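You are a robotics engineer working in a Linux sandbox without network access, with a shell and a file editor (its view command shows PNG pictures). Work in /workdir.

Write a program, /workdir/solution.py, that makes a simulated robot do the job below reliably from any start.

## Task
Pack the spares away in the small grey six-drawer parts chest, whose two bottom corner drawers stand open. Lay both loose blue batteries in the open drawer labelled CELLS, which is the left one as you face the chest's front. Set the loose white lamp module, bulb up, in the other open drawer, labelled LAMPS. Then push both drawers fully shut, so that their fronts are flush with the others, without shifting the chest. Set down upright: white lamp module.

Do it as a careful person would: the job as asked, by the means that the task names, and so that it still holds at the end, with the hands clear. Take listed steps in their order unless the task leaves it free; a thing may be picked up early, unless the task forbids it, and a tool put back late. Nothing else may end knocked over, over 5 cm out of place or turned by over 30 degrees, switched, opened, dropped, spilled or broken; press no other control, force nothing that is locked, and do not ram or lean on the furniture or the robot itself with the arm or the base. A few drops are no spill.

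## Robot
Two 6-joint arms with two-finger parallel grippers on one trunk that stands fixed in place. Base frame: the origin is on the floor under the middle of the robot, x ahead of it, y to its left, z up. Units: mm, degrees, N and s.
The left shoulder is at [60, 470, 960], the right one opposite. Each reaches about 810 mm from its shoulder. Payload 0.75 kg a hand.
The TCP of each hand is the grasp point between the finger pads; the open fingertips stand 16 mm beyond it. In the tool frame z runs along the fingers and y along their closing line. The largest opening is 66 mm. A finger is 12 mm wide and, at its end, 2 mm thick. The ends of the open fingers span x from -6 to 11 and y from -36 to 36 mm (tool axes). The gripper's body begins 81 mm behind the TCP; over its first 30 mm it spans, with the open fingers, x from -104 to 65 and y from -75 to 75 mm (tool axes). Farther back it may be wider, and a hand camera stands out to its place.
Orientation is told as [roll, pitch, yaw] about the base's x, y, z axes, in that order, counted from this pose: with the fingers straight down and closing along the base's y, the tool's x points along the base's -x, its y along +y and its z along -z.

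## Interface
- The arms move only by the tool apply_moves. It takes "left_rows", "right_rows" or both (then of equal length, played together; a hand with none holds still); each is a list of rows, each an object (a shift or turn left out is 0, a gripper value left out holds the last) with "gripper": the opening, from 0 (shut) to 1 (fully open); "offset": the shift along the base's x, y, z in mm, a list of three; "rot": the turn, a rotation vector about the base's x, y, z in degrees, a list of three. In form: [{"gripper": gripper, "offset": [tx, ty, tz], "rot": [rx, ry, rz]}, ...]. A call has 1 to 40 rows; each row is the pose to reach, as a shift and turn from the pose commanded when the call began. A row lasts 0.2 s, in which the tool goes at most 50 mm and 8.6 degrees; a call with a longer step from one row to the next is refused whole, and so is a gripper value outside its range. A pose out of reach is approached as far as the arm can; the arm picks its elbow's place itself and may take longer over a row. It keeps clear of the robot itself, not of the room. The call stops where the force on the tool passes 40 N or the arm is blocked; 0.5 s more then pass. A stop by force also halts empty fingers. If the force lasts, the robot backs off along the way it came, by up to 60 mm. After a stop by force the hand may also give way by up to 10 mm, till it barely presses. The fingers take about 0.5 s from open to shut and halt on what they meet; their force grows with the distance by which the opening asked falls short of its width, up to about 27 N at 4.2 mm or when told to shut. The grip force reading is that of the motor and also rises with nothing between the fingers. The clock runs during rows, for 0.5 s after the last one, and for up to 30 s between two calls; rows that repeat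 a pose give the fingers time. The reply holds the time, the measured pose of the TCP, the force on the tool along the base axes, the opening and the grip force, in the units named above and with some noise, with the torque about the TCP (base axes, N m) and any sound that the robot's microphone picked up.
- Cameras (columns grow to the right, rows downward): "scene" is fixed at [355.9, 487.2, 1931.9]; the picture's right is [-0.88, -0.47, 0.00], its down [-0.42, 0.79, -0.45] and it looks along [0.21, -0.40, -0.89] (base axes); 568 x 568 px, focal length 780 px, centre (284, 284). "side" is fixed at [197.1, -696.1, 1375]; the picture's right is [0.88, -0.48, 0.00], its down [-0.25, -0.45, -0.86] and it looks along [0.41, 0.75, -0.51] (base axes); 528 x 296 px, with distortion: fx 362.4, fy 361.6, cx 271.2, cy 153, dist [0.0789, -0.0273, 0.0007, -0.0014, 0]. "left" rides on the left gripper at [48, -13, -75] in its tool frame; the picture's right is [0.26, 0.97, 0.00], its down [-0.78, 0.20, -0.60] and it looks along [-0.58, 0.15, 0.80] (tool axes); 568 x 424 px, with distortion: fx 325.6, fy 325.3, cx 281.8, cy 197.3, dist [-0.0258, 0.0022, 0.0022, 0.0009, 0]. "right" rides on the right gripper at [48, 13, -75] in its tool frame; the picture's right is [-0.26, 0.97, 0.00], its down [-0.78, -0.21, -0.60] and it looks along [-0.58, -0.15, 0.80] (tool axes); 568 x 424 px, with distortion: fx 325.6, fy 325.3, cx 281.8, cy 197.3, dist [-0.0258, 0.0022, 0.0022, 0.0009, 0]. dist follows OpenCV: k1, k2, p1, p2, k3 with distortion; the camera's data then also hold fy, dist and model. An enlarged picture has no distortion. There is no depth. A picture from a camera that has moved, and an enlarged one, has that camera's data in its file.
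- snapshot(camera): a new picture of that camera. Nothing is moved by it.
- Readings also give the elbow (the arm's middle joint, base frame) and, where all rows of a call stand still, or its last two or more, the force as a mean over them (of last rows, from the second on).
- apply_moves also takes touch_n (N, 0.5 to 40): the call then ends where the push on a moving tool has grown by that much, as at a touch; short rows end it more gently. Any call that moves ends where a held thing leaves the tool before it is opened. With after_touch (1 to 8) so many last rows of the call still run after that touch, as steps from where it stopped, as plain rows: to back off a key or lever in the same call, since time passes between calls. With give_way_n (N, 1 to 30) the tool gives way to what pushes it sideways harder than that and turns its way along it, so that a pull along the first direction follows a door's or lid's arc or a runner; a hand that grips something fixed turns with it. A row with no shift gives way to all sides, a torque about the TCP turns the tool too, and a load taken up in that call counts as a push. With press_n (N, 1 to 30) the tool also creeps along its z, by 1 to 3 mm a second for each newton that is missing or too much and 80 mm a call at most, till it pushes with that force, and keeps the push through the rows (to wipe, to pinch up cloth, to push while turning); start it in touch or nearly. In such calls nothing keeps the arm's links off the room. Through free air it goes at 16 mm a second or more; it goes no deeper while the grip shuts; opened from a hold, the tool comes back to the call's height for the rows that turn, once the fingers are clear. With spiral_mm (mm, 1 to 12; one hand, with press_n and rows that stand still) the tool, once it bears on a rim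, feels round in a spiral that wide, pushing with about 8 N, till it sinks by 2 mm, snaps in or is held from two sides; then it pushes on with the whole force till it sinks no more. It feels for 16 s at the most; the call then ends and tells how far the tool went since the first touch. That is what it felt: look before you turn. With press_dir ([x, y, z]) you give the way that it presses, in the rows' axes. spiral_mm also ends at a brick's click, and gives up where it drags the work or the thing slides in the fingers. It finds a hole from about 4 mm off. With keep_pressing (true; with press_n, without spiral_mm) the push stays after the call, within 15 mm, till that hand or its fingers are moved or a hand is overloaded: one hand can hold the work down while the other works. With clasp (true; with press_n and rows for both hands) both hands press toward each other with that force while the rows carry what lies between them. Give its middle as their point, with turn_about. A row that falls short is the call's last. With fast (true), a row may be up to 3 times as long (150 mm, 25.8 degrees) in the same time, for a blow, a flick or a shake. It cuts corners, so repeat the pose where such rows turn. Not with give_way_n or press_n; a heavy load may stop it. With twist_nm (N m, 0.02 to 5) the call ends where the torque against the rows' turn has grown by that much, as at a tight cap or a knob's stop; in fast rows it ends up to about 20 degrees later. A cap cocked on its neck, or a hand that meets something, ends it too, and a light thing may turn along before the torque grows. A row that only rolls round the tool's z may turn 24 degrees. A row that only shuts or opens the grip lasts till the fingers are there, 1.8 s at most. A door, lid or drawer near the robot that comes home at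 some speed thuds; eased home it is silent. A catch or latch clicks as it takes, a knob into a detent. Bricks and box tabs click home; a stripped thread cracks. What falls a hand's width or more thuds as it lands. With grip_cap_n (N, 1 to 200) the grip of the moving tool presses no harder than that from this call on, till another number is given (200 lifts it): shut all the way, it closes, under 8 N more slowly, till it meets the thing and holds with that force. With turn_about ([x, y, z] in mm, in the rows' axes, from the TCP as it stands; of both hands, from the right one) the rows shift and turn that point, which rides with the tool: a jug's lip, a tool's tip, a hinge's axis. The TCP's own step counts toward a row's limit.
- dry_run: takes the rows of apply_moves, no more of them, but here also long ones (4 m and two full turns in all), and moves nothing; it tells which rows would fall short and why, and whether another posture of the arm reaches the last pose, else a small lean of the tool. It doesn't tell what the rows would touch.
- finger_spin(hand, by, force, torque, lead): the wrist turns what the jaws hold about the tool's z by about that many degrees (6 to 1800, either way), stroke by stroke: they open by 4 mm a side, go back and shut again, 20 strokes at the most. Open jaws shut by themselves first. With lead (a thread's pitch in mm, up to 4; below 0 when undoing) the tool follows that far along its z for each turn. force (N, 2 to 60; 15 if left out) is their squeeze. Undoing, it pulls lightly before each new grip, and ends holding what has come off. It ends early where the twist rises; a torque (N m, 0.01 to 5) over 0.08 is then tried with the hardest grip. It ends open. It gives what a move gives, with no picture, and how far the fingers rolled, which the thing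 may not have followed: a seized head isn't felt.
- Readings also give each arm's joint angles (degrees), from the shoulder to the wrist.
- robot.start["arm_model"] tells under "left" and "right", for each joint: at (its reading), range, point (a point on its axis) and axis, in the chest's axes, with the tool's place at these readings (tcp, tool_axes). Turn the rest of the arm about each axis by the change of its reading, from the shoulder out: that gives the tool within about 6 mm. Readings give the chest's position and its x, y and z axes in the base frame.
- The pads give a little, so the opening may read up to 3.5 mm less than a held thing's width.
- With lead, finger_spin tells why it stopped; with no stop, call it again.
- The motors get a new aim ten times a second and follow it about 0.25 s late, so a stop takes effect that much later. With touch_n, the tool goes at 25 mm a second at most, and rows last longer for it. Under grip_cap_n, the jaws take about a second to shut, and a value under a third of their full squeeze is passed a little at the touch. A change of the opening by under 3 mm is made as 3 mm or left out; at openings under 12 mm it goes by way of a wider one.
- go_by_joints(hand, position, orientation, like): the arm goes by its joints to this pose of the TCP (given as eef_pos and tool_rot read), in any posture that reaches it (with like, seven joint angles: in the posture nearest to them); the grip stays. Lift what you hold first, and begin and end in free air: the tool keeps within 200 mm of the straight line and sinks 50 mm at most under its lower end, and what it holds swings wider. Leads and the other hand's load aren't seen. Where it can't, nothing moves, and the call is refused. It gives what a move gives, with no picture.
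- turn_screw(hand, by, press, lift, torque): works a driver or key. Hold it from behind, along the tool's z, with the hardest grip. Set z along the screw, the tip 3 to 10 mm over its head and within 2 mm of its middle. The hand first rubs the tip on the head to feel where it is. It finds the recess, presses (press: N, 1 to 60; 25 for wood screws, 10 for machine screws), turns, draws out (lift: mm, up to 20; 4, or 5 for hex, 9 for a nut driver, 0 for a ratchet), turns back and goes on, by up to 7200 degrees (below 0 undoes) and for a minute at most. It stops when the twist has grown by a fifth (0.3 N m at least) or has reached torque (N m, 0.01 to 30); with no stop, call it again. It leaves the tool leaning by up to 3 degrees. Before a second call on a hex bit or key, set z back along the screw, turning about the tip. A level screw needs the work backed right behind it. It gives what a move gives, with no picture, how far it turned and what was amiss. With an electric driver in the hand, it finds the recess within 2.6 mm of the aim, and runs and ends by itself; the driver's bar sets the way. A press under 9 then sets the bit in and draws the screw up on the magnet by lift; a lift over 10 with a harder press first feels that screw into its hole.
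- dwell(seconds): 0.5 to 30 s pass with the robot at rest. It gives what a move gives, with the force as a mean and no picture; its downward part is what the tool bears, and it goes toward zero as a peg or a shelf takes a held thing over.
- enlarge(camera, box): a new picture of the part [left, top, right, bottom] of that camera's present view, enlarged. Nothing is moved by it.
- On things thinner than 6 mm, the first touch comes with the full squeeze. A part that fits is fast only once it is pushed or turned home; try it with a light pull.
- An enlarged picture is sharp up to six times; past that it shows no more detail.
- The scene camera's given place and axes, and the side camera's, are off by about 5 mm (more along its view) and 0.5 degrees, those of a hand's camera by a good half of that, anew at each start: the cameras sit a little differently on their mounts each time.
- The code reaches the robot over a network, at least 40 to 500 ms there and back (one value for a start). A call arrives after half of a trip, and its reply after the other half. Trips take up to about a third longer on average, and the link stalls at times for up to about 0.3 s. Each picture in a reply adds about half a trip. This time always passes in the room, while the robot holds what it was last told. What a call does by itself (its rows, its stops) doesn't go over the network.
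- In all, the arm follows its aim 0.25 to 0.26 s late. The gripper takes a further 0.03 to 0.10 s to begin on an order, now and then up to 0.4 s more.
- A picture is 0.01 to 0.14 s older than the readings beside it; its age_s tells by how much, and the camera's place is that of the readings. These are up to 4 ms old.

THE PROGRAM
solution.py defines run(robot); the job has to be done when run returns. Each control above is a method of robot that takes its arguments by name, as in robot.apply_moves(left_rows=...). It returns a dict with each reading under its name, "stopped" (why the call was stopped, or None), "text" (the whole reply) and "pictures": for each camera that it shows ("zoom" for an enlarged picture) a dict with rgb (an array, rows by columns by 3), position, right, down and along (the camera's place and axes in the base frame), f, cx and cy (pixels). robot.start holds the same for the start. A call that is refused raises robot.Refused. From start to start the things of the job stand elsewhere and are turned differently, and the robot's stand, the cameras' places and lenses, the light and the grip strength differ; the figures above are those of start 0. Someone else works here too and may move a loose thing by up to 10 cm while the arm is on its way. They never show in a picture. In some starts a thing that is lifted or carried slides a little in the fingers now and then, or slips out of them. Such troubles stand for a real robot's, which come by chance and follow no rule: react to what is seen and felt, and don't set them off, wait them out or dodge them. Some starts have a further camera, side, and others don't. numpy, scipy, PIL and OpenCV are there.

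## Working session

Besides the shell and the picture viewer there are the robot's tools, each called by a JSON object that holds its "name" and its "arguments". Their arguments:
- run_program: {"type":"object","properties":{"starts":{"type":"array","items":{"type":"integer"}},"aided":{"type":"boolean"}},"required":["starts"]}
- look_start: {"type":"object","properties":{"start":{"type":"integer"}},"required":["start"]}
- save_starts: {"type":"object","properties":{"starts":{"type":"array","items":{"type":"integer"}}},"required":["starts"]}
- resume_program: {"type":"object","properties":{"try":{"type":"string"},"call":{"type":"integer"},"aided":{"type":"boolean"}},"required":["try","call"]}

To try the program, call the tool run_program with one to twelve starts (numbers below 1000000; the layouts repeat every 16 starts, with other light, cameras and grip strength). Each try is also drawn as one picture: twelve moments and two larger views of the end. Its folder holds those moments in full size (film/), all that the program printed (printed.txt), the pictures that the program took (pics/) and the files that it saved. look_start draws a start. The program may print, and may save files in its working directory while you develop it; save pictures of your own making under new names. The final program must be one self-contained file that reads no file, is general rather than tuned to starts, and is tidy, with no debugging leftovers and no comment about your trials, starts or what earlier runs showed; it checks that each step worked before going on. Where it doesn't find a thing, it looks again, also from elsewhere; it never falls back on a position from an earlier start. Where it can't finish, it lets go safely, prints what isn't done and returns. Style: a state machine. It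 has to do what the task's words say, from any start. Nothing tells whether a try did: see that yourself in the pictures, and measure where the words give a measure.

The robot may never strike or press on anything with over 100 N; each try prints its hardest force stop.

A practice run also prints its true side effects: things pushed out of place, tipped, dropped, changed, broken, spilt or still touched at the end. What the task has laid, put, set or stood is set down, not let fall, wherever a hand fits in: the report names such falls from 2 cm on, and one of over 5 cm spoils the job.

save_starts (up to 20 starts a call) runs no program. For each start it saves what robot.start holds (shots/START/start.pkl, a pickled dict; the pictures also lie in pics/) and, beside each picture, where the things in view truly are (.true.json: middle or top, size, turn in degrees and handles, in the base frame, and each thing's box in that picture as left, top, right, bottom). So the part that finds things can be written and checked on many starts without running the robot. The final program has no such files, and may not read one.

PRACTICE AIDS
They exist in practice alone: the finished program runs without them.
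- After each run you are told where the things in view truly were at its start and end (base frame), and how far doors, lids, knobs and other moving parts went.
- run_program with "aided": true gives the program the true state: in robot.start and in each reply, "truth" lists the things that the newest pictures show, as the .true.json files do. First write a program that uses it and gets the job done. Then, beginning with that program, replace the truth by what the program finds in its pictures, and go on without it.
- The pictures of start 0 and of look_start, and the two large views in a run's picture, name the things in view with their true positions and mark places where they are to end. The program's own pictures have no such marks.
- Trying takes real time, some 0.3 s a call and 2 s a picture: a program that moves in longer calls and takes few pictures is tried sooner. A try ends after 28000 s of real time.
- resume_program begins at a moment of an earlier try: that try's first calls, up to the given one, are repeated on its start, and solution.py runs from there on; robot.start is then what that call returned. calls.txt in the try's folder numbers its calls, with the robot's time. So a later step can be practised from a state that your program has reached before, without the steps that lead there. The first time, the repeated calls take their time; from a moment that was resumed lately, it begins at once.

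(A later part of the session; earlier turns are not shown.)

```bash
cd /workdir; cat src/d_arm.py src/e_plan.py
```

```text
# ------------------------------------------------------------------ the arms

class Blocked(Exception):
    """A move was stopped or refused before its end."""


class Chain:
    """An arm's kinematics as its motors read them, in the base frame."""

    def __init__(self, model, trunk):
        moving = [low < high for low, high in model["range"]]
        self.rest = np.array(model["at"], float)[moving]
        self.points = carry(trunk, model["point"])[moving]
        self.axes = unit(np.array(model["axis"])[moving] @ trunk[:3, :3].T)
        axes = Rotation.from_matrix(np.transpose(model["tool_axes"])).as_matrix()
        self.tool = trunk @ frame(model["tcp"], axes)
        self.shoulder = self.points[1]

    def forward(self, joints):
        """The tool's pose and its change per degree of each joint."""
        pose, axes, points = np.eye(4), [], []
        turns = turn(self.axes * (joints - self.rest)[:, None])
        for axis, point, rotation in zip(self.axes, self.points, turns):
            axes.append(pose[:3, :3] @ axis)
            points.append(carry(pose, point))
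            pose = pose @ frame(point - rotation @ point, rotation)
        pose = pose @ self.tool
        return pose, np.c_[np.radians(np.cross(axes, pose[:3, 3] - points)), axes].T

    def backward(self, pose, joints):
        """The joint angles for a pose, in the posture of the given ones."""
        for _ in range(40):
            here, slope = self.forward(joints)
            step = np.linalg.solve(slope.T @ slope + 1e-3 * np.eye(6), slope.T @ difference(here, pose))
            joints = joints + step * min(1, 12 / max(np.abs(step).max(), 1e-9))
            if np.abs(step).max() < 1e-3:
                break
        return joints


class Arm:
    """An arm with its camera. Its poses are the fingers' true ones in the working frame.

    errors holds what the motors' readings miss: six joint offsets, a shift of the arm's
    base, and a shift and turn of the fingers. lags holds how far friction and weight keep
    each joint from its command when it turns forward and backward; every move refines it.
    """

    ERROR_SPREAD = np.repeat([3.0, 3.0, 8.0, 3.0, 0.6], 3)
    USUAL_LAGS = np.array([[0.1, -0.2, 0, 0.1, 0.2, 0.1], [-0.1, -2.3, -0.8, -0.1, -0.2, -0.1]])
    LAG_GAIN = np.array([0.5, 0.9, 0.5, 0.3, 0.4, 0.3])

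    def __init__(self, robot, name):
        self.robot, self.name = robot, name
        self.side = 1 if name == "left" else -1
        trunk = frame(robot.start["chest position"], np.transpose(robot.start["chest axes"]))
        self.chain = Chain(robot.start["arm_model"][name], trunk)
        self.base, self.errors, self.sightings = np.eye(4), np.zeros(15), []
        self.read(robot.start)
        self.command, self.lags, self.opening = self.joints, self.USUAL_LAGS.copy(), MAX_OPENING
        self.lens = View(robot.start["pictures"][name])
        self.given_mount = inverse(self.chain.forward(self.joints)[0]) @ self.lens.pose
        self.mount = self.given_mount

    def read(self, reply):
        angles = Rotation.from_euler("xyz", reply[self.name + "_tool_rot"], degrees=True)
        pose = frame(reply[self.name + "_eef_pos"], angles.as_matrix() @ FINGERS_DOWN)
        self.joints = self.chain.backward(pose, np.delete(reply[self.name + "_joint angles"], 2))
        self.width = reply[self.name + "_gripper_width"]

    def pose_at(self, joints, errors):
        read = self.base @ self.chain.forward(joints + errors[:6])[0]
        return shifted(read, errors[6:9]) @ motion(errors[9:], np.zeros(3))

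    def joints_for(self, pose, near):
        offsets = self.errors[:6]
        read = shifted(pose @ inverse(motion(self.errors[9:], np.zeros(3))), -self.errors[6:9])
        return self.chain.backward(inverse(self.base) @ read, near + offsets) - offsets

    @property
    def pose(self):
        return self.pose_at(self.joints, self.errors)

    @property
    def shoulder(self):
        return carry(self.base, self.chain.shoulder) + self.errors[6:9]

    def drive(self, commands, rest=2, **options):
        """Play joint commands, then rest for some rows."""
        rows = [self.chain.forward(self.command)[0]]
        for joints in commands:
            rows += between(rows[-1], self.chain.forward(joints)[0], 45, 8)
        rows += rows[-1:] * rest
        for first in range(0, len(rows) - 1, 40):
            steps = [difference(rows[first], pose) for pose in rows[first + 1:first + 41]]
            call = [{"offset": step[:3].tolist(), "rot": step[3:].tolist(),
                     "gripper": self.opening / MAX_OPENING} for step in steps]
            reply = self.robot.apply_moves(**{self.name + "_rows": call}, **options)
            self.read(reply)
            if reply["stopped"]:
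                self.command = self.joints
                raise Blocked(reply["stopped"])
        self.command = commands[-1] if commands else self.command

    def move(self, poses):
        """Go through these poses, each joint's command leading it by its lag."""
        joints, lag, heading = self.joints, self.command - self.joints, np.zeros(6)
        commands = []
        for pose in poses:
            step = self.joints_for(pose, joints) - joints
            heading = np.where(np.abs(step) > 0.04, np.sign(step), heading)
            lead = np.select([heading > 0, heading < 0], self.lags, lag)
            if np.abs(lead - lag).max() > 1:
                commands.append(joints + lead)
            joints, lag = joints + step, lead
            commands.append(joints + lag)
        self.drive(commands)
        self.lags += np.array([heading > 0, heading < 0]) * self.LAG_GAIN * (joints - self.joints)

    def line_to(self, pose, pace):
        """Go straight to a pose, by so many millimetres a row."""
        self.move(between(self.pose, pose, pace, pace / 4))

    def settle(self, pose, tolerance, tries=4):
        """Correct the position until it is met, and return what is still missing.

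        Small corrections leave out the shoulder, whose friction makes it too coarse.
        """
        weight = np.repeat([1.0, 0.5], 3)
        for _ in range(tries):
            miss = difference(self.pose, pose)
            if np.linalg.norm(miss[:3]) <= tolerance:
                break
            if np.linalg.norm(miss[:3]) > 6:
                self.line_to(pose, 6)
                continue
            slope = np.kron(np.eye(2), self.base[:3, :3]) @ self.chain.forward(self.joints)[1]
            slope[:, 1] = 0
            step = np.linalg.lstsq(slope * weight[:, None], miss * weight, rcond=None)[0]
            self.move([self.pose_at(self.joints + step, self.errors)])
        return pose[:3, 3] - self.pose[:3, 3]

    def set_opening(self, opening, **options):
        self.opening = opening
        self.drive([], rest=5, **options)

    def anchor(self):
        """Command the present pose outright, so that the command is known from here on."""
        pose = self.chain.forward(self.joints)[0]
        angles = Rotation.from_matrix(pose[:3, :3] @ FINGERS_DOWN).as_euler("xyz", degrees=True)
        self.command = self.joints
        self.read(self.robot.go_by_joints(hand=self.name, position=pose[:3, 3].tolist(),
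                                          orientation=angles.tolist(),
                                          like=np.insert(self.joints, 2, 0).tolist()))

    def picture(self, box=None):
        """A view from the hand's camera, enlarged if a box is given, in the working frame."""
        if box is None:
            view = View(self.robot.snapshot(camera=self.name)["pictures"][self.name])
        else:
            view = View(self.robot.enlarge(camera=self.name, box=box)["pictures"]["zoom"])
        self.joints = self.chain.backward(view.pose @ inverse(self.given_mount), self.joints)
        view.pose = self.pose @ self.mount
        return view

    def view(self, point=None, radius=None):
        """A view without the fingers in it: the whole one, or a ball enlarged."""
        self.lens.pose = self.pose @ self.mount
        view = self.picture(None if point is None else self.lens.box_round(point, radius))
        for side in (-1, 1):
            sections = carry(self.pose, finger_corners(side, self.width))
            for k in range(len(sections) - 1):
                view.block(sections[k:k + 2].reshape(-1, 3))
        return view

    def calibrate_camera(self):
        """Place the camera on the hand by the fingertips that it sees; tells whether it could."""
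        self.lens.pose = self.mount
        view = self.picture(self.lens.box_round(FINGERTIP * Z_AXIS, 40))
        view.pose = self.mount
        model, spread = fingers_model(self.width), (4, 4, 4, 0.3, 0.3, 0.3)
        scale = view.scale(np.zeros(3))
        fit = best(fit_edges(view, model, frame((x, y, 0)), spread, reach * scale, view.eye)
                   for x, y, reach in product((-1, 2.5, 6), (-4, 0, 4), (2, 5)))
        fit = fit_edges(view, model, fit.pose, spread, scale, view.eye)
        if fit.support > 0.6:
            self.mount = inverse(fit.pose) @ self.mount
        return fit

    def calibrate_by(self, model, span):
        """Correct the arm's errors by a view of the chest, seen up to span degrees off."""
        view = self.view()
        slack = (1.5 * span + 2,) * 3 + (span / 6 + 0.3,) * 3
        fit = best(fit_edges(view, model, guess, slack, reach, view.eye)
                   for guess in [np.eye(4)] + swings(view, model, span, 4) for reach in (4, 9))
        fit = fit_edges(view, model, fit.pose, (8, 8, 8, 2, 2, 2), 3, view.eye)
        if fit.support > 0.45 and fit.count > 80:
            floor = np.diag(np.repeat([0.6, 0.12], 3) ** 2)
            spread = np.linalg.inv(fit.information + 1e-3 * np.eye(6)) + floor
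            weight = np.linalg.inv(np.linalg.cholesky(spread))
            self.sightings.append((self.joints, inverse(fit.pose) @ view.pose, weight))
            self.errors = least_squares(self.misfit, self.errors, loss="soft_l1", f_scale=2).x
        return fit

    def misfit(self, errors):
        seen = [weight @ difference(self.pose_at(joints, errors) @ self.mount, camera)
                for joints, camera, weight in self.sightings]
        return np.concatenate(seen + [errors / self.ERROR_SPREAD])


# ------------------------------------------------------------------ planning

TIP_GAP, LAMP_GRIP_Z = 1.8, 12.3
RELEASE_GAP, RELEASE_OPENING = 1.0, 9.0
COST_LIMIT = 40.0

CELL_POINTS = np.array([(x, CELL_RADIUS * np.cos(angle), CELL_RADIUS * np.sin(angle))
                        for x in (-CELL_HALF_LENGTH, 0, CELL_HALF_LENGTH + 1)
                        for angle in np.radians(range(0, 360, 30))])
LAMP_POINTS = np.concatenate([lamp_outline(0), lamp_outline(0) * (0.4, 1, 1), lamp_outline(LAMP_PLATE_TOP),
                              box_surface(box((-6, 6), (-6, 6), (BULB_Z, BULB_Z + 6)), 12)])

Plan = namedtuple("Plan", "pose hover opening cost")


def finger_points(side):
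    """Points on one shut finger, in the tool frame."""
    corners = finger_corners(side, 0)[::-1]
    lines = np.concatenate([corners, (corners[:, ::2] + corners[:, 1::2]) / 2], 1)
    return np.array([[np.interp(z, line[:, 2], line[:, k]) for k in range(3)]
                     for line in lines.transpose(1, 0, 2) for z in np.linspace(FINGERTIP, -74, 16)])


def body_points(side):
    """Points on the gripper's rail, camera, bracket and housing, in the tool frame."""
    parts = [(box((-22, 22), (-77, 77), (-78, -102)), 24),
             (box((37, 64), (-2 * side, -28 * side), (-73, -98)), 14),
             (box((-106, -62), (-26, 26), (-92, -115)), 26),
             (box((-40, 35), (-32, 32), (-102, -WRIST_LENGTH)), 50)]
    return np.concatenate([box_surface(*part) for part in parts])


FINGER_POINTS = {side: finger_points(side) for side in (-1, 1)}
BODY_POINTS = {side: body_points(side) for side in (-1, 1)}


def hand_points(arm, opening):
    """Points on a hand in its tool frame, for one opening or for each of several."""
    half = np.asarray(opening, float)[..., None, None] / 2 * Y_AXIS
    return np.concatenate([FINGER_POINTS[1] + half, FINGER_POINTS[-1] - half,
                           BODY_POINTS[arm.side] + 0 * half], -2)


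def excess(amount, scale):
    return (np.maximum(amount, 0) / scale) ** 2


def crowding(room):
    """The cost of passing things this closely."""
    return excess(10 - room, 3.5) + excess(3 - room, 0.6)


def strain(arm, positions, axes):
    """The cost of holding the hand like this, near the ends of the arm's reach or joints."""
    wrist = positions - WRIST_LENGTH * axes[..., 2] - arm.shoulder
    reach = np.linalg.norm(wrist, axis=-1)
    outward = unit(wrist * (1, 1, 0))
    pitch = np.arcsin(wrist[..., 2] / reach) - np.arccos(np.minimum(reach / ARM_LENGTH, 1))
    forearm = outward * np.cos(pitch)[..., None] + Z_AXIS * np.sin(pitch)[..., None]
    bend = np.degrees(np.arccos((forearm * axes[..., 2]).sum(-1)))
    twist = np.degrees(np.arccos(-(unit(axes[..., 0] * (1, 1, 0)) * outward).sum(-1) * 0.9999))
    return (excess(reach - EASY_REACH, 20) + excess(reach - FULL_REACH, 1) + excess(30 - bend, 5)
            + excess(bend - 105, 5) + excess(twist - 100, 8) + (twist / 120) ** 2)


def within_reach(arm, pose):
    """The pose, drawn toward the shoulder as far as the arm needs."""
    wrist = carry(pose, -WRIST_LENGTH * Z_AXIS) - arm.shoulder
    beyond = np.hypot(*wrist[:2]) - np.sqrt(max((FULL_REACH - 10) ** 2 - wrist[2] ** 2, 0))
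    return shifted(pose, -max(beyond, 0) * unit(wrist * (1, 1, 0)))


def heading(arm, point):
    """The yaw at which the hand points from the shoulder toward a point."""
    return np.degrees(np.arctan2(*(np.asarray(point)[:2] - arm.shoulder[:2])[::-1]))


def turned(points, axes):
    """Points of the tool frame along the working frame's axes, for each of the tool axes."""
    return points @ axes.transpose(0, 2, 1)


def tip_corners(opening):
    """The corners of both fingertips in the tool frame, for each of several openings."""
    corners = np.array([(x, y, FINGERTIP) for x in (-TIP_HALF_WIDTH, TIP_HALF_WIDTH) for y in (-2, 2)])
    return corners + np.sign(corners) * Y_AXIS * opening[:, None, None] / 2


def cheapest(arm, offer, bounds, rise, boxes):
    """The best of the poses on offer, with a straight way to it from a hover above it.

    bounds are those of yaw, lean, roll and of offer's further arguments. For many tool
    axes at once, offer gives the position, opening and cost, and the points of the load.
    """
    def assess(values):
        slant, yaw, lean, roll, *further = values.reshape(len(bounds) + 1, -1)
        axes = tool_axes(yaw, lean, roll)
        position, opening, cost, load = offer(axes, yaw, lean, *further)
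        back = rise * (axes[..., 2] / axes[:, 2:, 2] * (1, 1, 0) * slant[:, None] + Z_AXIS)
        hand = turned(hand_points(arm, opening), axes) + position[:, None]
        body_height = hand[:, -len(BODY_POINTS[1]):, 2].min(1)
        room = np.minimum(clearance(hand, boxes), body_height - 2 * CELL_RADIUS)
        both = np.concatenate([hand, np.broadcast_to(load, (len(hand), *load.shape[-2:]))], 1)
        for share in (0.25, 0.5, 0.75, 1):
            room = np.minimum(room, clearance(both + share * back[:, None], boxes))
        cost = (cost + crowding(room) + (slant - 1) ** 2
                + np.maximum(strain(arm, position, axes), strain(arm, position + back, axes)))
        return cost, Plan(frame(position[0], axes[0]), frame(position[0] + back[0], axes[0]),
                          float(opening[0]), float(cost[0]))
    found = differential_evolution(lambda values: assess(values)[0], [(0, 1.4)] + bounds, seed=0,
                                   strategy="randtobest1bin", popsize=12, maxiter=45, tol=0.01,
                                   polish=False, vectorized=True, updating="deferred")
    return assess(found.x)[1]


def drawer_angles(arm, name):
    """The yaw and lean with which the hand reaches best into a drawer."""
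    tips = np.array([-50, DRAWER_Y[name], DRAWER_FLOOR])
    yaw, lean = 0.35 * heading(arm, tips), np.arange(18.0, 36.0)
    axes = tool_axes(yaw, lean)
    cost = strain(arm, tips - FINGERTIP * axes[..., 2], axes) + excess(lean - 18, 8)
    return yaw, lean[cost.argmin()]


def plan_cell_grasp(arm, cell, boxes, by_ends):
    """Take a battery across its middle, or else by its two ends."""
    axis, centre = cell[:3, 0], cell[:3, 3]
    later_lean = drawer_angles(arm, "CELLS")[1]

    def offer(axes, yaw, lean, along):
        closing = axes[..., 1]
        skew = np.arcsin(np.minimum(np.abs(closing @ axis), 1))
        if by_ends:
            opening = np.full(len(axes), MAX_OPENING)
            cost, down = excess(90 - np.degrees(skew), 5) + along ** 2, -Z_AXIS
        else:
            opening = np.minimum(2 * CELL_RADIUS / np.cos(skew) + 22 * np.tan(skew) + 13, MAX_OPENING)
            cost = excess(np.degrees(skew), 14) + (along / 6) ** 2 + ((lean - later_lean) / 12) ** 2
            down = unit(np.cross(axis, closing))
        lowest = (turned(tip_corners(opening), axes) - FINGERTIP * axes[:, None, :, 2])[..., 2].min(1)
        beyond = (CELL_RADIUS - TIP_GAP + lowest) / -axes[:, 2, 2]
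        hold = (beyond * np.abs((axes[..., 2] * down).sum(1))
                + TIP_HALF_WIDTH * np.abs((axes[..., 0] * down).sum(1)))
        position = centre + along[:, None] * axis + (beyond - FINGERTIP)[:, None] * axes[..., 2]
        unseen = hidden(position + axes @ arm.mount[:3, 3], centre + CELL_RADIUS * Z_AXIS, boxes)
        cost = cost + excess(CELL_RADIUS - TIP_GAP - hold, 1.2) + 4 * unseen
        return position, opening, cost, carry(cell, CELL_POINTS)

    ahead = heading(arm, centre)
    square = ahead + wrap(yaw_of(cell) + 90 * by_ends - ahead, 180)
    return min((cheapest(arm, offer, [(yaw - 45, yaw + 45), (5, 48), (-14, 14), (-9, 9)],
                         CARRY_HEIGHT, boxes)
                for yaw in (square, square - 180, square + 180) if abs(yaw - ahead) < 135),
               key=lambda plan: plan.cost)


def plan_lamp_grasp(arm, lamp, boxes):
    """Take the lamp module by its socket, leaning as the hand will in the drawer."""
    later_yaw, later_lean = drawer_angles(arm, "LAMPS")

    def offer(axes, yaw, lean):
        forward = -unit(axes[..., 0] * (1, 1, 0))
        corner = FINGERTIP * axes[..., 2] + TIP_HALF_WIDTH * axes[..., 0]
        position = lamp[:3, 3] + LAMP_GRIP_Z * Z_AXIS - 1.5 * forward - corner
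        crosswise = np.abs(wrap(yaw_of(lamp) - yaw + later_yaw, 180))
        unseen = hidden(position + axes @ arm.mount[:3, 3], lamp[:3, 3] + LAMP_GRIP_Z * Z_AXIS, boxes)
        cost = ((lean - later_lean) / 4) ** 2 + (crosswise / 55) ** 2 + 4 * unseen
        return position, np.full(len(axes), 32.0), cost, carry(lamp, LAMP_POINTS)

    ahead = heading(arm, lamp[:3, 3])
    return cheapest(arm, offer, [(ahead - 90, ahead + 90), (12, 42), (0, 0)], CARRY_HEIGHT, boxes)


def plan_release(arm, spare, held, area, level, boxes, neighbours, wish):
    """Set the held spare down within an area; wish prices its x, y and yaw there."""
    outline = carry(held, spare.points)

    def offer(axes, yaw, lean, x, y):
        opening = np.full(len(axes), min(arm.width + RELEASE_OPENING, MAX_OPENING))
        load, middle, attitude = turned(outline, axes), axes @ held[:3, 3], axes @ held[:3, :3]
        lowest = np.minimum(load[..., 2].min(1), turned(tip_corners(opening), axes)[..., 2].min(1))
        position = np.c_[x - middle[:, 0], y - middle[:, 1], level + RELEASE_GAP - lowest]
        load = load + position[:, None]
        fall = (position + middle)[:, 2] - spare.height - level - RELEASE_GAP
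        tilt = np.degrees(np.arccos(np.minimum(attitude[:, 2, 2], 1))) * spare.upright
        near = np.concatenate([turned(hand_points(arm, opening), axes) + position[:, None], load], 1)
        cost = (excess(fall, 3.5) + excess(tilt, 4) + crowding(clearance(load, boxes) + 2)
                + excess(6 - clearance(near, neighbours), 3.5)
                + wish(x, y, np.degrees(np.arctan2(attitude[:, 1, 0], attitude[:, 0, 0]))))
        return position, opening, cost, load

    ahead = heading(arm, (np.mean(area[:2]), np.mean(area[2:])))
    yaws = (-40, 40) if level else (ahead - 100, ahead + 100)
    return cheapest(arm, offer, [yaws, (5, 48), (-18, 18), area[:2], area[2:]],
                    CARRY_HEIGHT - level, boxes)


def plan_push(arm, name, drawers):
    """The fingertips on the front of a drawer that is shut, on both sides of its knob."""
    others = {other: out for other, out in drawers.items() if other != name}
    boxes = chest_boxes(others) + [knob_box(-FRONT_PROUD, DRAWER_Y[name], 0)]

    def offer(axes, yaw, lean):
        opening = np.full(len(axes), 40.0)
        position = np.array([0, DRAWER_Y[name], KNOB_Z + 3]) - FINGERTIP * axes[..., 2]
        position[:, 0] = -FRONT_PROUD - turned(tip_corners(opening), axes)[..., 0].max(1)
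        return position, opening, (yaw / 20) ** 2 + ((lean - 42) / 12) ** 2, np.zeros((0, 3))

    return cheapest(arm, offer, [(-30, 30), (28, 55), (0, 0)], 60, boxes)


def route(arm, end, boxes, load):
    """Poses from the hand's present one to end, as low and direct as the boxes allow."""
    points = np.concatenate([hand_points(arm, max(arm.width, arm.opening)), load])

    def room(poses):
        return clearance(np.array([carry(pose, points) for pose in poses]), boxes).min()

    a, b = coordinates(arm.pose), coordinates(end)
    corner = np.array([min(a[0], b[0]), arm.side * max(arm.side * a[1], arm.side * b[1])])
    ways = [[]]
    for rise, spot, share in product((0, 25, 60, 110),
                                     ((a + b)[:2] / 2, corner, corner + (-40, 40 * arm.side)),
                                     (0.5, 0, 1)):
        z = max(a[2], b[2]) + rise
        ways.append([np.r_[a[:2], z, a[3:]], np.r_[spot, z, (a + share * (b - a))[3:]],
                     np.r_[b[:2], z, b[3:]]])
    wanted, options = min(14, room([arm.pose, end]) - 1), []
    for way in ways:
        corners = [arm.pose] + [within_reach(arm, tool_pose(*via)) for via in way] + [end]
        poses = [within_reach(arm, pose) for pair in zip(corners, corners[1:])
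                 for pose in between(*pair, 11, 3.5)][:-1] + [end]
        options.append((room(poses), poses))
        if options[-1][0] >= wanted:
            break
    gap, poses = max(options, key=lambda option: option[0])
    if gap < min(3, wanted):
        raise Blocked("no clear way")
    return poses
```

```bash
cd /workdir; cat src/f_job.py dev/rec.py
```

```text
# ------------------------------------------------------------------ the job

Spare = namedtuple("Spare", "name drawer count area find find_held points height upright widths grip")

BATTERY = Spare("battery", "CELLS", 2, (-150, 250, -50, 540), find_cells, find_held_cell,
                CELL_POINTS, CELL_RADIUS, False, (8, 56), 200)
LAMP = Spare("lamp module", "LAMPS", 1, (-150, 165, -520, -150), find_lamps, find_held_lamp,
             LAMP_POINTS, 0.0, True, (6, 25), 14)

HINT, SURE = 0.35, 0.6
FLUSH = 0.8
ATTEMPTS = 9

# Poses of the left hand as x, y, z, yaw, lean; the right hand's are their mirror images.
PARK = (290, 400, 1020, 0, 0)
FINGER_VIEWS = [(-60, 290, 170, 0, 10), (-40, 380, 150, 20, 20), (-90, 240, 150, -20, 0)]
CHEST_VIEWS = [(-210, 108, 190, 0, 0), (-200, 150, 110, -15, 20), (-90, 270, 130, -50, 15),
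               (-100, 108, 105, -10, 28)]
LOOKOUTS = [(-170, 290, 220, 0, -8), (-60, 340, 180, 0, 5), (-150, 390, 180, -40, 0),
            (-170, 210, 190, 30, 0), (-220, 70, 170, -10, 0)]
DRAWER_VIEWS = [(-100, 108, 105, -10, 25), (-110, 160, 125, -45, 8), (-130, 108, 150, 0, 0)]


class State(Enum):
    PARK = auto()
    FIND_CHEST = auto()
    CHOOSE = auto()
    CALIBRATE = auto()
    FIND = auto()
    AIM = auto()
    GRIP = auto()
    CARRY = auto()
    SET_DOWN = auto()
    CHECK_DRAWER = auto()
    PUSH = auto()
    RECOVER = auto()
    FINISH = auto()
    DONE = auto()


class FixedCamera:
    """A camera of the room; its views lie in the working frame."""

    def __init__(self, robot, name):
        self.robot, self.name = robot, name
        self.lens = View(robot.start["pictures"][name])

    def view(self, point=None, radius=None):
        if point is None:
            view = View(self.robot.snapshot(camera=self.name)["pictures"][self.name])
        else:
            reply = self.robot.enlarge(camera=self.name, box=self.lens.box_round(point, radius))
            view = View(reply["pictures"]["zoom"])
        view.pose = self.lens.pose
        return view


def mirrored(arm, spot):
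    x, y, z, yaw, lean = spot
    return tool_pose(x, arm.side * y, z, arm.side * yaw, lean)


def cell_boxes(cells):
    """Lying batteries as rows of small boxes."""
    return [np.array([point - CELL_RADIUS, point + CELL_RADIUS]) for cell in cells
            for point in carry(cell, np.outer((-19, -6, 6, 19), X_AXIS))]


def drawer_area(name, out):
    return -out, 30, DRAWER_Y[name] - DRAWER_HALF_WIDTH, DRAWER_Y[name] + DRAWER_HALF_WIDTH


class Job:
    """The state machine: each state is the method of its name and returns the next state."""

    def __init__(self, robot):
        self.robot = robot
        self.arms = {"CELLS": Arm(robot, "left"), "LAMPS": Arm(robot, "right")}
        self.scene = FixedCamera(robot, "scene")
        self.drawers = {}
        self.stored = {"CELLS": [], "LAMPS": []}
        self.attempts, self.let_go = Counter(), Counter()
        self.task, self.spare, self.arm = "start", BATTERY, self.arms["CELLS"]
        self.search = self.target = self.plan = self.held = None
        self.neighbours, self.by_ends, self.into_drawer = [], False, False

    def run(self):
        state = State.PARK
        while state is not State.DONE:
            try:
                state = getattr(self, state.name.lower())()
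            except (Blocked, self.robot.Refused) as trouble:
                print(f"{state.name} was interrupted: {trouble}")
                self.attempts[self.task] += 1
                if state is State.FINISH:
                    state = State.DONE
                else:
                    state = State.RECOVER if self.attempts[self.task] < 2 * ATTEMPTS else State.FINISH
        self.report()

    # -------------------------------------------------------------- helpers

    @property
    def boxes(self):
        return chest_boxes(self.drawers)

    def travel(self, pose):
        """Take the hand, and what it holds, round the chest to a pose."""
        load = np.zeros((0, 3)) if self.held is None else carry(self.held, self.spare.points)
        poses = route(self.arm, pose, self.boxes, load)
        self.arm.move(poses[::-(3 if self.held is None else 2)][::-1])

    def visit(self, spot):
        self.travel(within_reach(self.arm, mirrored(self.arm, spot)))

    def retire(self, arm):
        """Park an arm where it hides nothing."""
        self.arm, park = arm, arm.base @ mirrored(arm, PARK)
        if apart(arm.pose, park) > 40:
            self.travel(park)

    def spot(self, camera, area, level, most):
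        """Up to so many spares in an area, each confirmed in an enlarged picture."""
        found = []
        for rough in self.spare.find(camera.view(), area, level, self.boxes):
            if rough.support > HINT and len(found) < most:
                near = area_round(rough.pose, 20)
                fits = self.spare.find(camera.view(rough.pose[:3, 3], 55), near, level, self.boxes)
                found = distinct(found + [fit for fit in fits if fit.support > SURE])
        return [fit.pose for fit in found]

    def searches(self):
        """The spares seen on the table, from one viewpoint after another."""
        area, missing = self.spare.area, self.spare.count - len(self.stored[self.spare.drawer])
        yield self.spot(self.scene, area, 0, missing)
        self.arm.opening = MAX_OPENING
        for lookout in LOOKOUTS:
            self.visit(lookout)
            yield self.spot(self.arm, area, 0, missing)
        self.retire(self.arm)
        for x, y in product(np.arange(area[0] + 70, area[1], 140), np.arange(area[2] + 70, area[3], 140)):
            tile = area_round(flat(x, y, 0, 0), 70)
            fits = self.spare.find(self.scene.view((x, y, 0), 130), tile, 0, self.boxes)
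            yield [fit.pose for fit in fits if fit.support > SURE]

    def sight_target(self):
        """See the target again with the hand's camera; tells whether it is still there."""
        view = self.arm.view(self.target[:3, 3], 65)
        fits = self.spare.find(view, area_round(self.target, 45), 0, self.boxes)
        return self.take_aim([fit.pose for fit in fits if fit.support > SURE - 0.1])

    def take_aim(self, poses):
        """Make the nearest of these spares the target, if there is one."""
        if poses:
            last = self.arm.pose if self.target is None else self.target
            self.target, *others = sorted(poses, key=lambda pose: apart(pose, last))
            self.neighbours = [] if self.spare.upright else cell_boxes(others)
        return bool(poses)

    def plan_grasp(self):
        boxes = self.boxes + self.neighbours
        if self.spare is LAMP:
            self.plan, self.by_ends = plan_lamp_grasp(self.arm, self.target, boxes), False
            return
        self.plan, self.by_ends = plan_cell_grasp(self.arm, self.target, boxes, False), False
        if self.plan.cost > 12:
            other = plan_cell_grasp(self.arm, self.target, boxes, True)
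            if other.cost + 8 < self.plan.cost:
                self.plan, self.by_ends = other, True

    def follow_target(self, before):
        """Shift the plan with the target; tells whether it moved little enough for that."""
        shift = self.target[:3, 3] - before[:3, 3]
        self.plan = self.plan._replace(pose=shifted(self.plan.pose, shift),
                                       hover=shifted(self.plan.hover, shift))
        return np.linalg.norm(shift) < 7 and abs(wrap(yaw_of(self.target) - yaw_of(before), 180)) < 7

    def holding(self):
        return self.arm.opening == 0 and self.spare.widths[0] < self.arm.width < self.spare.widths[1]

    def sight_held(self):
        """Measure how the spare sits between the fingers; returns how far it has slid."""
        view = self.arm.view(carry(self.arm.pose, self.held[:3, 3]), 50)
        view.pose = self.arm.mount
        fit, before = self.spare.find_held(view, self.held), carry(self.held, self.spare.points)
        if fit.support > 0.5:
            self.held = fit.pose
        after = carry(self.held, self.spare.points)
        return np.linalg.norm(before[:, None] - after, axis=2).min(1).max()

    def plan_destination(self):
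        """Plan the release in the drawer, or else on the table for a better grasp."""
        name, arm = self.spare.drawer, self.arm
        y, inside = DRAWER_Y[name], self.stored[name]
        self.into_drawer = not self.by_ends and self.attempts[self.task] <= ATTEMPTS
        if self.into_drawer:
            aside = 22 * (len(inside) + 1 < self.spare.count)
            self.plan = plan_release(
                arm, self.spare, self.held, (-85, -28, y - 30, y + 30), DRAWER_FLOOR, self.boxes,
                cell_boxes(inside), lambda x, at, yaw: excess(at - y + aside, 14) * bool(aside))
            self.into_drawer = self.plan.cost < COST_LIMIT
        if not self.into_drawer:
            area = (-80, -30, *sorted((230 * arm.side, 400 * arm.side)))
            loose = [pose for pose in self.spot(self.scene, self.spare.area, 0, self.spare.count - 1)]
            self.plan = plan_release(
                arm, self.spare, self.held, area, 0, self.boxes + cell_boxes(loose), [],
                lambda x, at, yaw: (wrap(yaw - heading(arm, (-55, 320 * arm.side)), 180) / 35) ** 2)

    def short_of_plan(self, share):
        """The pose at this share of the way from the planned one back to its hover."""
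        return shifted(self.plan.pose, share * (self.plan.hover - self.plan.pose)[:3, 3])

    def descend(self, corrections):
        """Go down to the planned pose; returns by how much it is missed."""
        self.arm.line_to(self.short_of_plan(0.15), 8)
        self.arm.line_to(self.plan.pose, 4)
        return np.linalg.norm(self.arm.settle(self.plan.pose, 1.7, corrections))

    def measure_drawer(self, name):
        """Measure how far a drawer stands out of the chest's front."""
        others = {other: out for other, out in self.drawers.items() if other != name}
        self.arm.calibrate_by(chest_model(others, {**others, name: 0}), 1)
        out, support = find_drawer(self.arm.view(), name, np.arange(0, self.drawers[name] + 3, 1.5))
        if support > 0.4:
            self.drawers[name] = out

    # -------------------------------------------------------------- states

    def park(self):
        for arm in self.arms.values():
            arm.line_to(mirrored(arm, PARK), 35)
            arm.anchor()
        return State.FIND_CHEST

    def find_chest(self):
        cameras = [self.scene] * 2 + [FixedCamera(self.robot, name) for name in ("side",)
                                      if name in self.robot.start["pictures"]]
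        for camera in cameras + list(self.arms.values()):
            view = camera.view()
            fit = find_chest(view)
            if fit.support > 0.45:
                break
        else:
            return State.FINISH
        base = inverse(flat(*fit.pose[:2, 3], TABLE_HEIGHT, yaw_of(fit.pose)))
        for arm in self.arms.values():
            arm.base = base
        self.scene.lens.pose = (inverse(fit.pose) if camera is self.scene else base) @ self.scene.lens.pose
        view.pose = inverse(fit.pose) @ view.pose
        for name in DRAWER_Y:
            out, support = find_drawer(view, name, np.arange(0, DRAWER_TRAVEL, 1.5))
            self.drawers[name] = out if support > 0.4 else DRAWER_TRAVEL
        return State.CHOOSE

    def choose(self):
        """Take up the first part of the job that is still to do."""
        tasks = [(spare.name, spare) for spare in (BATTERY, LAMP)
                 if len(self.stored[spare.drawer]) < spare.count]
        tasks += [(spare.drawer, spare) for spare in (LAMP, BATTERY) if self.drawers[spare.drawer] > FLUSH]
        tasks = [task for task in tasks if self.attempts[task[0]] < ATTEMPTS]
        if not tasks:
            return State.FINISH
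        arm = self.arms[tasks[0][1].drawer]
        if arm is not self.arm:
            self.retire(self.arm)
        (self.task, self.spare), self.arm = tasks[0], arm
        self.search = self.target = None
        if len(arm.sightings) < 3:
            return State.CALIBRATE
        return State.PUSH if self.task in DRAWER_Y else State.FIND

    def calibrate(self):
        arm = self.arm
        for spot in FINGER_VIEWS:
            self.visit(spot)
            if arm.calibrate_camera().support > 0.6:
                break
        for spot in CHEST_VIEWS:
            self.visit(spot)
            arm.calibrate_by(chest_model(self.drawers), 3 if arm.sightings else 9)
            if not arm.sightings:
                break
        if len(arm.sightings) < 3:
            self.attempts[self.task] += 3
        return State.CHOOSE

    def find(self):
        self.search = self.search or self.searches()
        for poses in self.search:
            if self.take_aim(poses):
                return State.AIM
        self.attempts[self.task] += 4
        return State.CHECK_DRAWER

    def aim(self):
        """Hover over the target and see exactly where it lies."""
        self.attempts[self.task] += 0.5
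        if self.attempts[self.task] >= ATTEMPTS:
            return State.CHOOSE
        self.plan_grasp()
        if self.plan.cost > COST_LIMIT:
            return State.FIND
        self.arm.opening = self.plan.opening
        self.travel(self.plan.hover)
        before = self.target
        if self.sight_target():
            return State.GRIP if self.follow_target(before) else State.AIM
        return State.AIM if self.take_aim(self.spot(self.arm, self.spare.area, 0, 1)) else State.FIND

    def grip(self):
        """Go down on the target, with a last look on the way, then take and lift it."""
        arm, before, hover = self.arm, self.target, self.plan.hover
        arm.line_to(self.short_of_plan(0.4), 10)
        if self.sight_target() and self.follow_target(before) and self.descend(4) < 4:
            held = inverse(arm.pose) @ self.target
            arm.set_opening(0, grip_cap_n=self.spare.grip)
            if self.holding():
                self.held = shifted(held, -held[1, 3] * Y_AXIS)
                arm.line_to(hover, 10)
                return State.CARRY
            arm.set_opening(self.plan.opening)
        self.attempts[self.task] += 0.5
        arm.line_to(hover, 10)
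        return State.AIM

    def carry(self):
        self.sight_held()
        self.plan_destination()
        self.travel(self.plan.hover)
        return State.SET_DOWN

    def set_down(self):
        """Lower the spare until it all but touches, let go and draw back."""
        arm = self.arm
        if not self.holding():
            return State.RECOVER
        if self.into_drawer:
            arm.calibrate_by(chest_model(self.drawers), 1)
        if self.sight_held() > 3.5 and self.attempts[self.task] < ATTEMPTS:
            self.attempts[self.task] += 0.5
            return State.CARRY
        if self.descend(2) > 10:
            raise Blocked("the spare does not get down to its place")
        self.target = arm.pose @ self.held
        arm.set_opening(self.plan.opening)
        self.held = None
        self.let_go[self.spare.drawer] += self.into_drawer
        arm.line_to(self.short_of_plan(0.3), 5)
        arm.line_to(self.plan.hover, 12)
        if self.into_drawer:
            return State.CHECK_DRAWER
        self.target = flat(*self.target[:2, 3], self.spare.height, yaw_of(self.target))
        return State.AIM

    def check_drawer(self):
        """See what lies in the drawer."""
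        name = self.spare.drawer
        expected, seen = min(self.let_go[name], self.spare.count), []
        for viewpoint in DRAWER_VIEWS:
            if len(seen) < expected:
                self.arm.opening = MAX_OPENING
                self.visit(viewpoint)
                area = drawer_area(name, self.drawers[name])
                seen = max(seen, self.spot(self.arm, area, DRAWER_FLOOR, expected), key=len)
        self.stored[name] = seen
        return State.CHOOSE

    def push(self):
        """Ease a drawer home, draw back and measure how far it still stands out."""
        arm, name = self.arm, self.task
        overtravel = 1 + 0.75 * self.attempts[name]
        self.attempts[name] += 2
        self.plan = plan = plan_push(arm, name, self.drawers)
        start = -(self.drawers[name] + 10) * X_AXIS
        arm.opening = plan.opening
        self.travel(shifted(plan.hover, start))
        arm.calibrate_by(chest_model(self.drawers), 1)
        arm.line_to(shifted(plan.pose, start), 10)
        arm.line_to(shifted(plan.pose, -7 * X_AXIS), 7)
        arm.line_to(shifted(plan.pose, overtravel * X_AXIS), 2)
        arm.line_to(shifted(plan.pose, -15 * X_AXIS), 5)
        arm.line_to(shifted(plan.hover, -25 * X_AXIS), 12)
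        self.measure_drawer(name)
        return State.CHOOSE

    def recover(self):
        """After a stop or a slip: see what the hand holds, rise and start over."""
        arm = self.arm
        arm.read(self.robot.dwell(seconds=1))
        lost = self.held is not None and not self.holding()
        if lost:
            self.held = None
            self.let_go[self.spare.drawer] += 1
        if self.held is None and arm.opening == 0:
            arm.set_opening(arm.width + RELEASE_OPENING)
        if not self.drawers:
            return State.PARK
        below = CARRY_HEIGHT + FINGERTIP - arm.pose[2, 3]
        if below > 10:
            way = (self.plan.hover - self.plan.pose)[:3, 3] if self.plan else Z_AXIS
            arm.line_to(shifted(arm.pose, below * way / way[2]), 8)
        arm.anchor()
        if self.held is not None:
            return State.CARRY
        return State.CHECK_DRAWER if lost else State.CHOOSE

    def finish(self):
        """Put down what is still held, and take both hands clear."""
        if self.held is not None:
            self.arm.line_to(shifted(self.arm.pose, -(self.arm.pose @ self.held)[2, 3] * Z_AXIS), 6)
        for arm in self.arms.values():
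            self.retire(arm)
        return State.DONE

    def report(self):
        undone = [] if self.drawers else ["the parts chest was not found"]
        for spare in (BATTERY, LAMP):
            missing = spare.count - len(self.stored[spare.drawer])
            if missing:
                undone.append(f"{missing} {spare.name} not seen in the {spare.drawer} drawer")
            if self.drawers.get(spare.drawer, DRAWER_TRAVEL) > FLUSH:
                undone.append(f"the {spare.drawer} drawer is not flush")
        print("Not done: " + "; ".join(undone) if undone else "The spares are packed and both drawers shut.")


def run(robot):
    Job(robot).run()


# ==== dev recorder
import pickle as _pk, time as _tm, traceback as _tb
class _Rec:
    def __init__(s, r):
        s._r = r; s.start = r.start; s.Refused = r.Refused; s.log = [('start', '', {}, r.start)]; s.tag = ''; s.t = 0; s.truth = None; s.notes = []
    def __getattr__(s, n):
        f = getattr(s._r, n)
        def g(**k):
            o = f(**k); s.log.append((n, s.tag, k, o)); s.t = o.get('time_s', s.t); s.truth = o.get('truth', s.truth); return o
        return g
_LOG = []
def _p(*a):
    _LOG.append(' '.join(str(x) for x in a))
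def _f(v, n=1): return '(' + ' '.join('%.*f' % (n, x) for x in np.ravel(v)) + ')'
def _wrap(cls, name, after):
    f = getattr(cls, name)
    def g(self, *a, **k):
        o = f(self, *a, **k); after(self, o, *a); return o
    setattr(cls, name, g)
def _true(job, pose):
    r = job.robot
    if not r.truth: return ''
    d = [t for t in r.start['truth'] if t['name'] in ('cells drawer', 'lamps drawer')][0]
    O = np.array([d['centre'][0] + 40, d['centre'][1] - (108 if d['name'][0] == 'c' else -108), 800.])
    c = [t for t in r.truth if t['name'] == job.spare.name]
    if not c: return ' true ?'
    mid = carry(pose, (0, 0, 16.3 if job.spare is LAMP else 0))
    t = min(c, key=lambda t: np.linalg.norm(np.array(t['centre']) - O - mid))
    return ' est-true %s yaw %.0f tilt %s' % (_f(mid - (np.array(t['centre']) - O)), wrap(yaw_of(pose) - t['yaw']), t.get('tilt'))
if 'Job' in globals():
    def _state(name):
        f = getattr(Job, name)
        def g(self):
            self.robot.tag = name; _p('[%d %.0fs] %s %s' % (len(self.robot.log) - 1, self.robot.t, name.upper(), self.task if name != 'choose' else ''))
            try: return f(self)
            except Exception as e: _p('   EXC', repr(e)[:200]); raise
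        setattr(Job, name, g)
    for _s in State:
        if _s is not State.DONE: _state(_s.name.lower())
    def _plan(job):
        p = job.plan; c = coordinates(p.pose)
        return 'c%.1f tip%s ang%s d%.0f o%.0f' % (p.cost, _f(carry(p.pose, (0, 0, 16)), 0), _f(c[3:], 0), np.linalg.norm(carry(p.pose, (0, 0, -200)) - job.arm.shoulder), p.opening)
    _wrap(Job, 'plan_grasp', lambda j, o: _p('   grasp', 'END' * j.by_ends, _plan(j), 'target', _f(j.target[:3, 3], 0), round(yaw_of(j.target))))
    _wrap(Job, 'plan_destination', lambda j, o: _p('   dest', j.into_drawer, _plan(j)))
    _wrap(Job, 'sight_target', lambda j, o: _p('   sight', o, _f(j.target[:3, 3]), round(yaw_of(j.target)), _true(j, j.target)))
    _wrap(Job, 'sight_held', lambda j, o: _p('   held slid %.1f' % o, _f(j.held[:3, 3]), _f(j.held[:3, 0], 2), 'w', j.arm.width, _true(j, j.arm.pose @ j.held)))
    _wrap(Job, 'descend', lambda j, o, n: _p('   miss', _f(j.arm.pose[:3, 3] - j.plan.pose[:3, 3])))
    _wrap(Job, 'spot', lambda j, o, c, a, l, m: _p('   spot', c.name, [_f(p[:3, 3], 0) + _true(j, p) for p in o]))
    _wrap(Job, 'measure_drawer', lambda j, o, n: _p('   drawer %.1f' % j.drawers[n], [t.get('now') for t in j.robot.truth or [] if t['name'] == n.lower() + ' drawer']))
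    _wrap(Arm, 'calibrate_by', lambda a, o, *k: _p('   cal s%.2f n%d' % (o.support, o.count), _f(difference(a.lens.pose, o.pose @ a.lens.pose))) if len(a.sightings) > 4 or o.support < 0.7 else 0)
    _wrap(Arm, 'calibrate_camera', lambda a, o: _p('   cam s%.2f' % o.support, _f(o.pose[:3, 3])))
    _wrap(Arm, 'set_opening', lambda a, o, *k: _p('   width', a.width))
    def _sup(f):
        def g(*a, **k):
            o = f(*a, **k); _p('      fits', [round(x.support, 2) for x in (o if isinstance(o, list) else [o])]); return o
        return g
    BATTERY = BATTERY._replace(find=_sup(BATTERY.find), find_held=_sup(BATTERY.find_held)); LAMP = LAMP._replace(find=_sup(LAMP.find), find_held=_sup(LAMP.find_held))
_run = run
def run(robot):
    np.set_printoptions(precision=2, suppress=True, linewidth=200)
    r = _Rec(robot)
    try: _run(r)
    except Exception: print(_tb.format_exc()); _p(_tb.format_exc())
    _pk.dump(r.log, open('log.pkl', 'wb')); open('trace.txt', 'w').write('\n'.join(_LOG) + '\n')
```

```bash
cd /workdir; ls runs/009_start1 runs/009_start1/film | head -40; cat runs/009_start1/trace.txt | head -120
```

```text
runs/009_start1:
calls.txt
film
film.png
log.pkl
pics
printed.txt
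solution.py
trace.txt

runs/009_start1/film:
00_0s.png
01_15s.png
02_29s.png
03_40s.png
04_59s.png
05_71s.png
06_91s.png
07_110s.png
08_132s.png
09_151s.png
10_181s.png
11_208s.png
[0 0s] PARK start
[4 8s] FIND_CHEST start
[5 8s] CHOOSE 
[5 8s] CALIBRATE battery
   cam s0.99 (2.7 1.0 0.6)
[15 29s] CHOOSE 
[15 29s] FIND battery
      fits [0.75, 0.68]
      fits [0.92]
      fits [0.89]
   spot scene ['(-85 291 -3) est-true (1.7 3.0 -10.5) yaw 1 tilt 0', '(11 240 0) est-true (1.9 1.7 -6.6) yaw 0 tilt 0']
[18 29s] AIM battery
   grasp  c0.0 tip(12 240 -3) ang(-5 22 1) d531 o28 target (11 240 0) 176
      fits [0.88]
   sight True (11.7 238.2 5.2) 176  est-true (2.7 0.2 -1.8) yaw 0 tilt 0
[20 33s] GRIP battery
      fits [0.82]
   sight True (10.5 238.2 6.4) 176  est-true (1.5 0.2 -0.6) yaw 0 tilt 0
   miss (-1.5 -0.5 -0.4)
   width 13.0
[26 43s] CARRY battery
      fits [0.83]
   held slid 1.8 (-0.6 0.1 11.6) (0.92 -0.02 -0.38) w 13.0  est-true (0.9 -0.3 0.6) yaw -0 tilt 3
   dest True c0.5 tip(-64 90 13) ang(-9 19 -12) d536 o22
[28 47s] SET_DOWN battery
   cal s0.80 n124 (-0.2 -0.0 0.4 0.1 -0.1 0.0)
      fits [0.77]
   held slid 2.6 (0.6 -0.3 9.6) (0.92 -0.02 -0.40) w 13.0  est-true (-1.3 -0.2 2.5) yaw 0 tilt 16
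   miss (-0.2 -0.1 0.7)
   width 22.0
[35 58s] CHECK_DRAWER battery
      fits [0.74]
      fits [0.65]
   spot left ['(-61 92 13) est-true (2.7 -0.1 -2.4) yaw -0 tilt 23']
[38 59s] CHOOSE 
[38 59s] FIND battery
      fits [0.74]
      fits [0.92]
   spot scene ['(-85 291 -3) est-true (1.7 3.0 -10.5) yaw 1 tilt 0']
[40 59s] AIM battery
   grasp  c0.0 tip(-84 290 -7) ang(-28 20 -1) d427 o27 target (-85 291 -3) 152
      fits [0.92]
   sight True (-85.2 287.0 5.1) 151  est-true (1.8 -1.0 -1.9) yaw 0 tilt 0
[42 63s] AIM battery
   grasp  c0.0 tip(-84 286 2) ang(-29 21 -0) d426 o27 target (-85 287 5) 151
      fits [0.9]
   sight True (-85.6 287.4 5.4) 151  est-true (1.4 -0.6 -1.6) yaw 0 tilt 0
[44 65s] GRIP battery
      fits [0.88]
   sight True (-86.1 287.8 6.9) 151  est-true (0.9 -0.2 -0.1) yaw 0 tilt 0
   miss (-0.0 0.1 -0.5)
   width 13.0
[50 75s] CARRY battery
      fits [0.87]
   held slid 2.5 (0.6 -0.1 9.9) (0.93 -0.01 -0.38) w 13.0  est-true (-0.2 -0.4 1.0) yaw 1 tilt 2
   dest True c3.4 tip(-40 115 14) ang(10 29 -3) d545 o22
[52 80s] SET_DOWN battery
   cal s0.86 n169 (-0.2 0.8 0.4 -0.1 -0.0 -0.2)
      fits [0.84]
   held slid 1.2 (0.1 0.0 10.8) (0.93 -0.01 -0.37) w 13.0  est-true (0.7 -0.0 0.8) yaw 1 tilt 8
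   miss (0.1 0.3 0.6)
   width 22.0
[59 91s] CHECK_DRAWER battery
      fits [0.85, 0.75]
      fits [0.83, 0.78]
   spot left ['(-43 114 13) est-true (2.6 0.4 -1.6) yaw 0 tilt 0', '(-63 92 13) est-true (1.8 -0.3 -1.6) yaw -0 tilt 23']
[62 93s] CHOOSE 
[63 97s] CALIBRATE lamp module
   cam s1.00 (1.7 0.3 -2.2)
[73 115s] CHOOSE 
[73 115s] FIND lamp module
      fits [0.4, 0.38]
      fits [0.39, 0.21]
      fits [0.28, 0.17]
   spot scene []
      fits [0.73, 0.32]
      fits [0.87]
   spot right ['(-54 -213 -0) est-true (0.4 1.2 0.0) yaw -180 tilt 0']
[79 120s] AIM lamp module
   grasp  c0.0 tip(-50 -212 14) ang(18 19 0) d482 o32 target (-54 -213 -0) 2
      fits [0.92]
   sight True (-53.8 -214.0 0.4) 2  est-true (0.2 0.0 0.7) yaw 180 tilt 0
[81 125s] GRIP lamp module
      fits [0.23, 0.18]
   sight False (-53.8 -214.0 0.4) 2  est-true (-43.8 80.0 0.7) yaw -166 tilt 0
[84 130s] AIM lamp module
   grasp  c0.0 tip(-50 -213 14) ang(18 19 0) d482 o32 target (-54 -214 0) 2
      fits [0.12]
   sight False (-53.8 -214.0 0.4) 2  est-true (-43.8 80.0 0.7) yaw -166 tilt 0
      fits [0.58]
      fits [0.89]
   spot right ['(-9 -295 1) est-true (1.0 -0.7 1.1) yaw 0 tilt 0']
[88 132s] AIM lamp module
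   grasp  c0.0 tip(-6 -294 15) ang(6 19 0) d491 o32 target (-9 -295 1) 168
      fits [0.91]
   sight True (-9.2 -293.8 1.1) 168  est-true (0.9 0.1 1.4) yaw 0 tilt 0
[90 136s] GRIP lamp module
      fits [0.9]
   sight True (-8.9 -294.0 0.9) 168  est-true (1.1 0.0 1.2) yaw 0 tilt 0
   miss (0.2 0.6 -0.4)
   width 14.8
[96 147s] CARRY lamp module
      fits [0.91]
   held slid 3.9 (10.1 -0.0 26.8) (0.88 0.29 -0.38) w 14.8  est-true (-0.2 0.0 1.0) yaw -1 tilt 1
   dest True c0.0 tip(-45 -97 23) ang(26 23 -1) d536 o24
[98 151s] SET_DOWN lamp module
   cal s0.88 n111 (0.4 -0.0 0.7 -0.1 -0.0 0.0)
      fits [0.93]
   held slid 1.4 (10.0 -0.3 26.1) (0.88 0.30 -0.37) w 14.8  est-true (0.5 0.2 0.6) yaw -1 tilt 4
   miss (0.4 0.3 -1.2)
   width 23.8
[105 162s] CHECK_DRAWER lamp module
      fits [0.86, 0.33]
      fits [0.9]
   spot right ['(-48 -99 7) est-true (0.9 0.3 -0.3) yaw 180 tilt 0']
[108 164s] CHOOSE 
[108 164s] PUSH LAMPS
   cal s0.88 n272 (-0.3 -0.9 -0.3 0.0 0.2 0.2)
   cal s0.97 n138 (-0.1 -1.3 0.3 0.1 -0.1 0.3)
   drawer -0.1 [-0.0]
```

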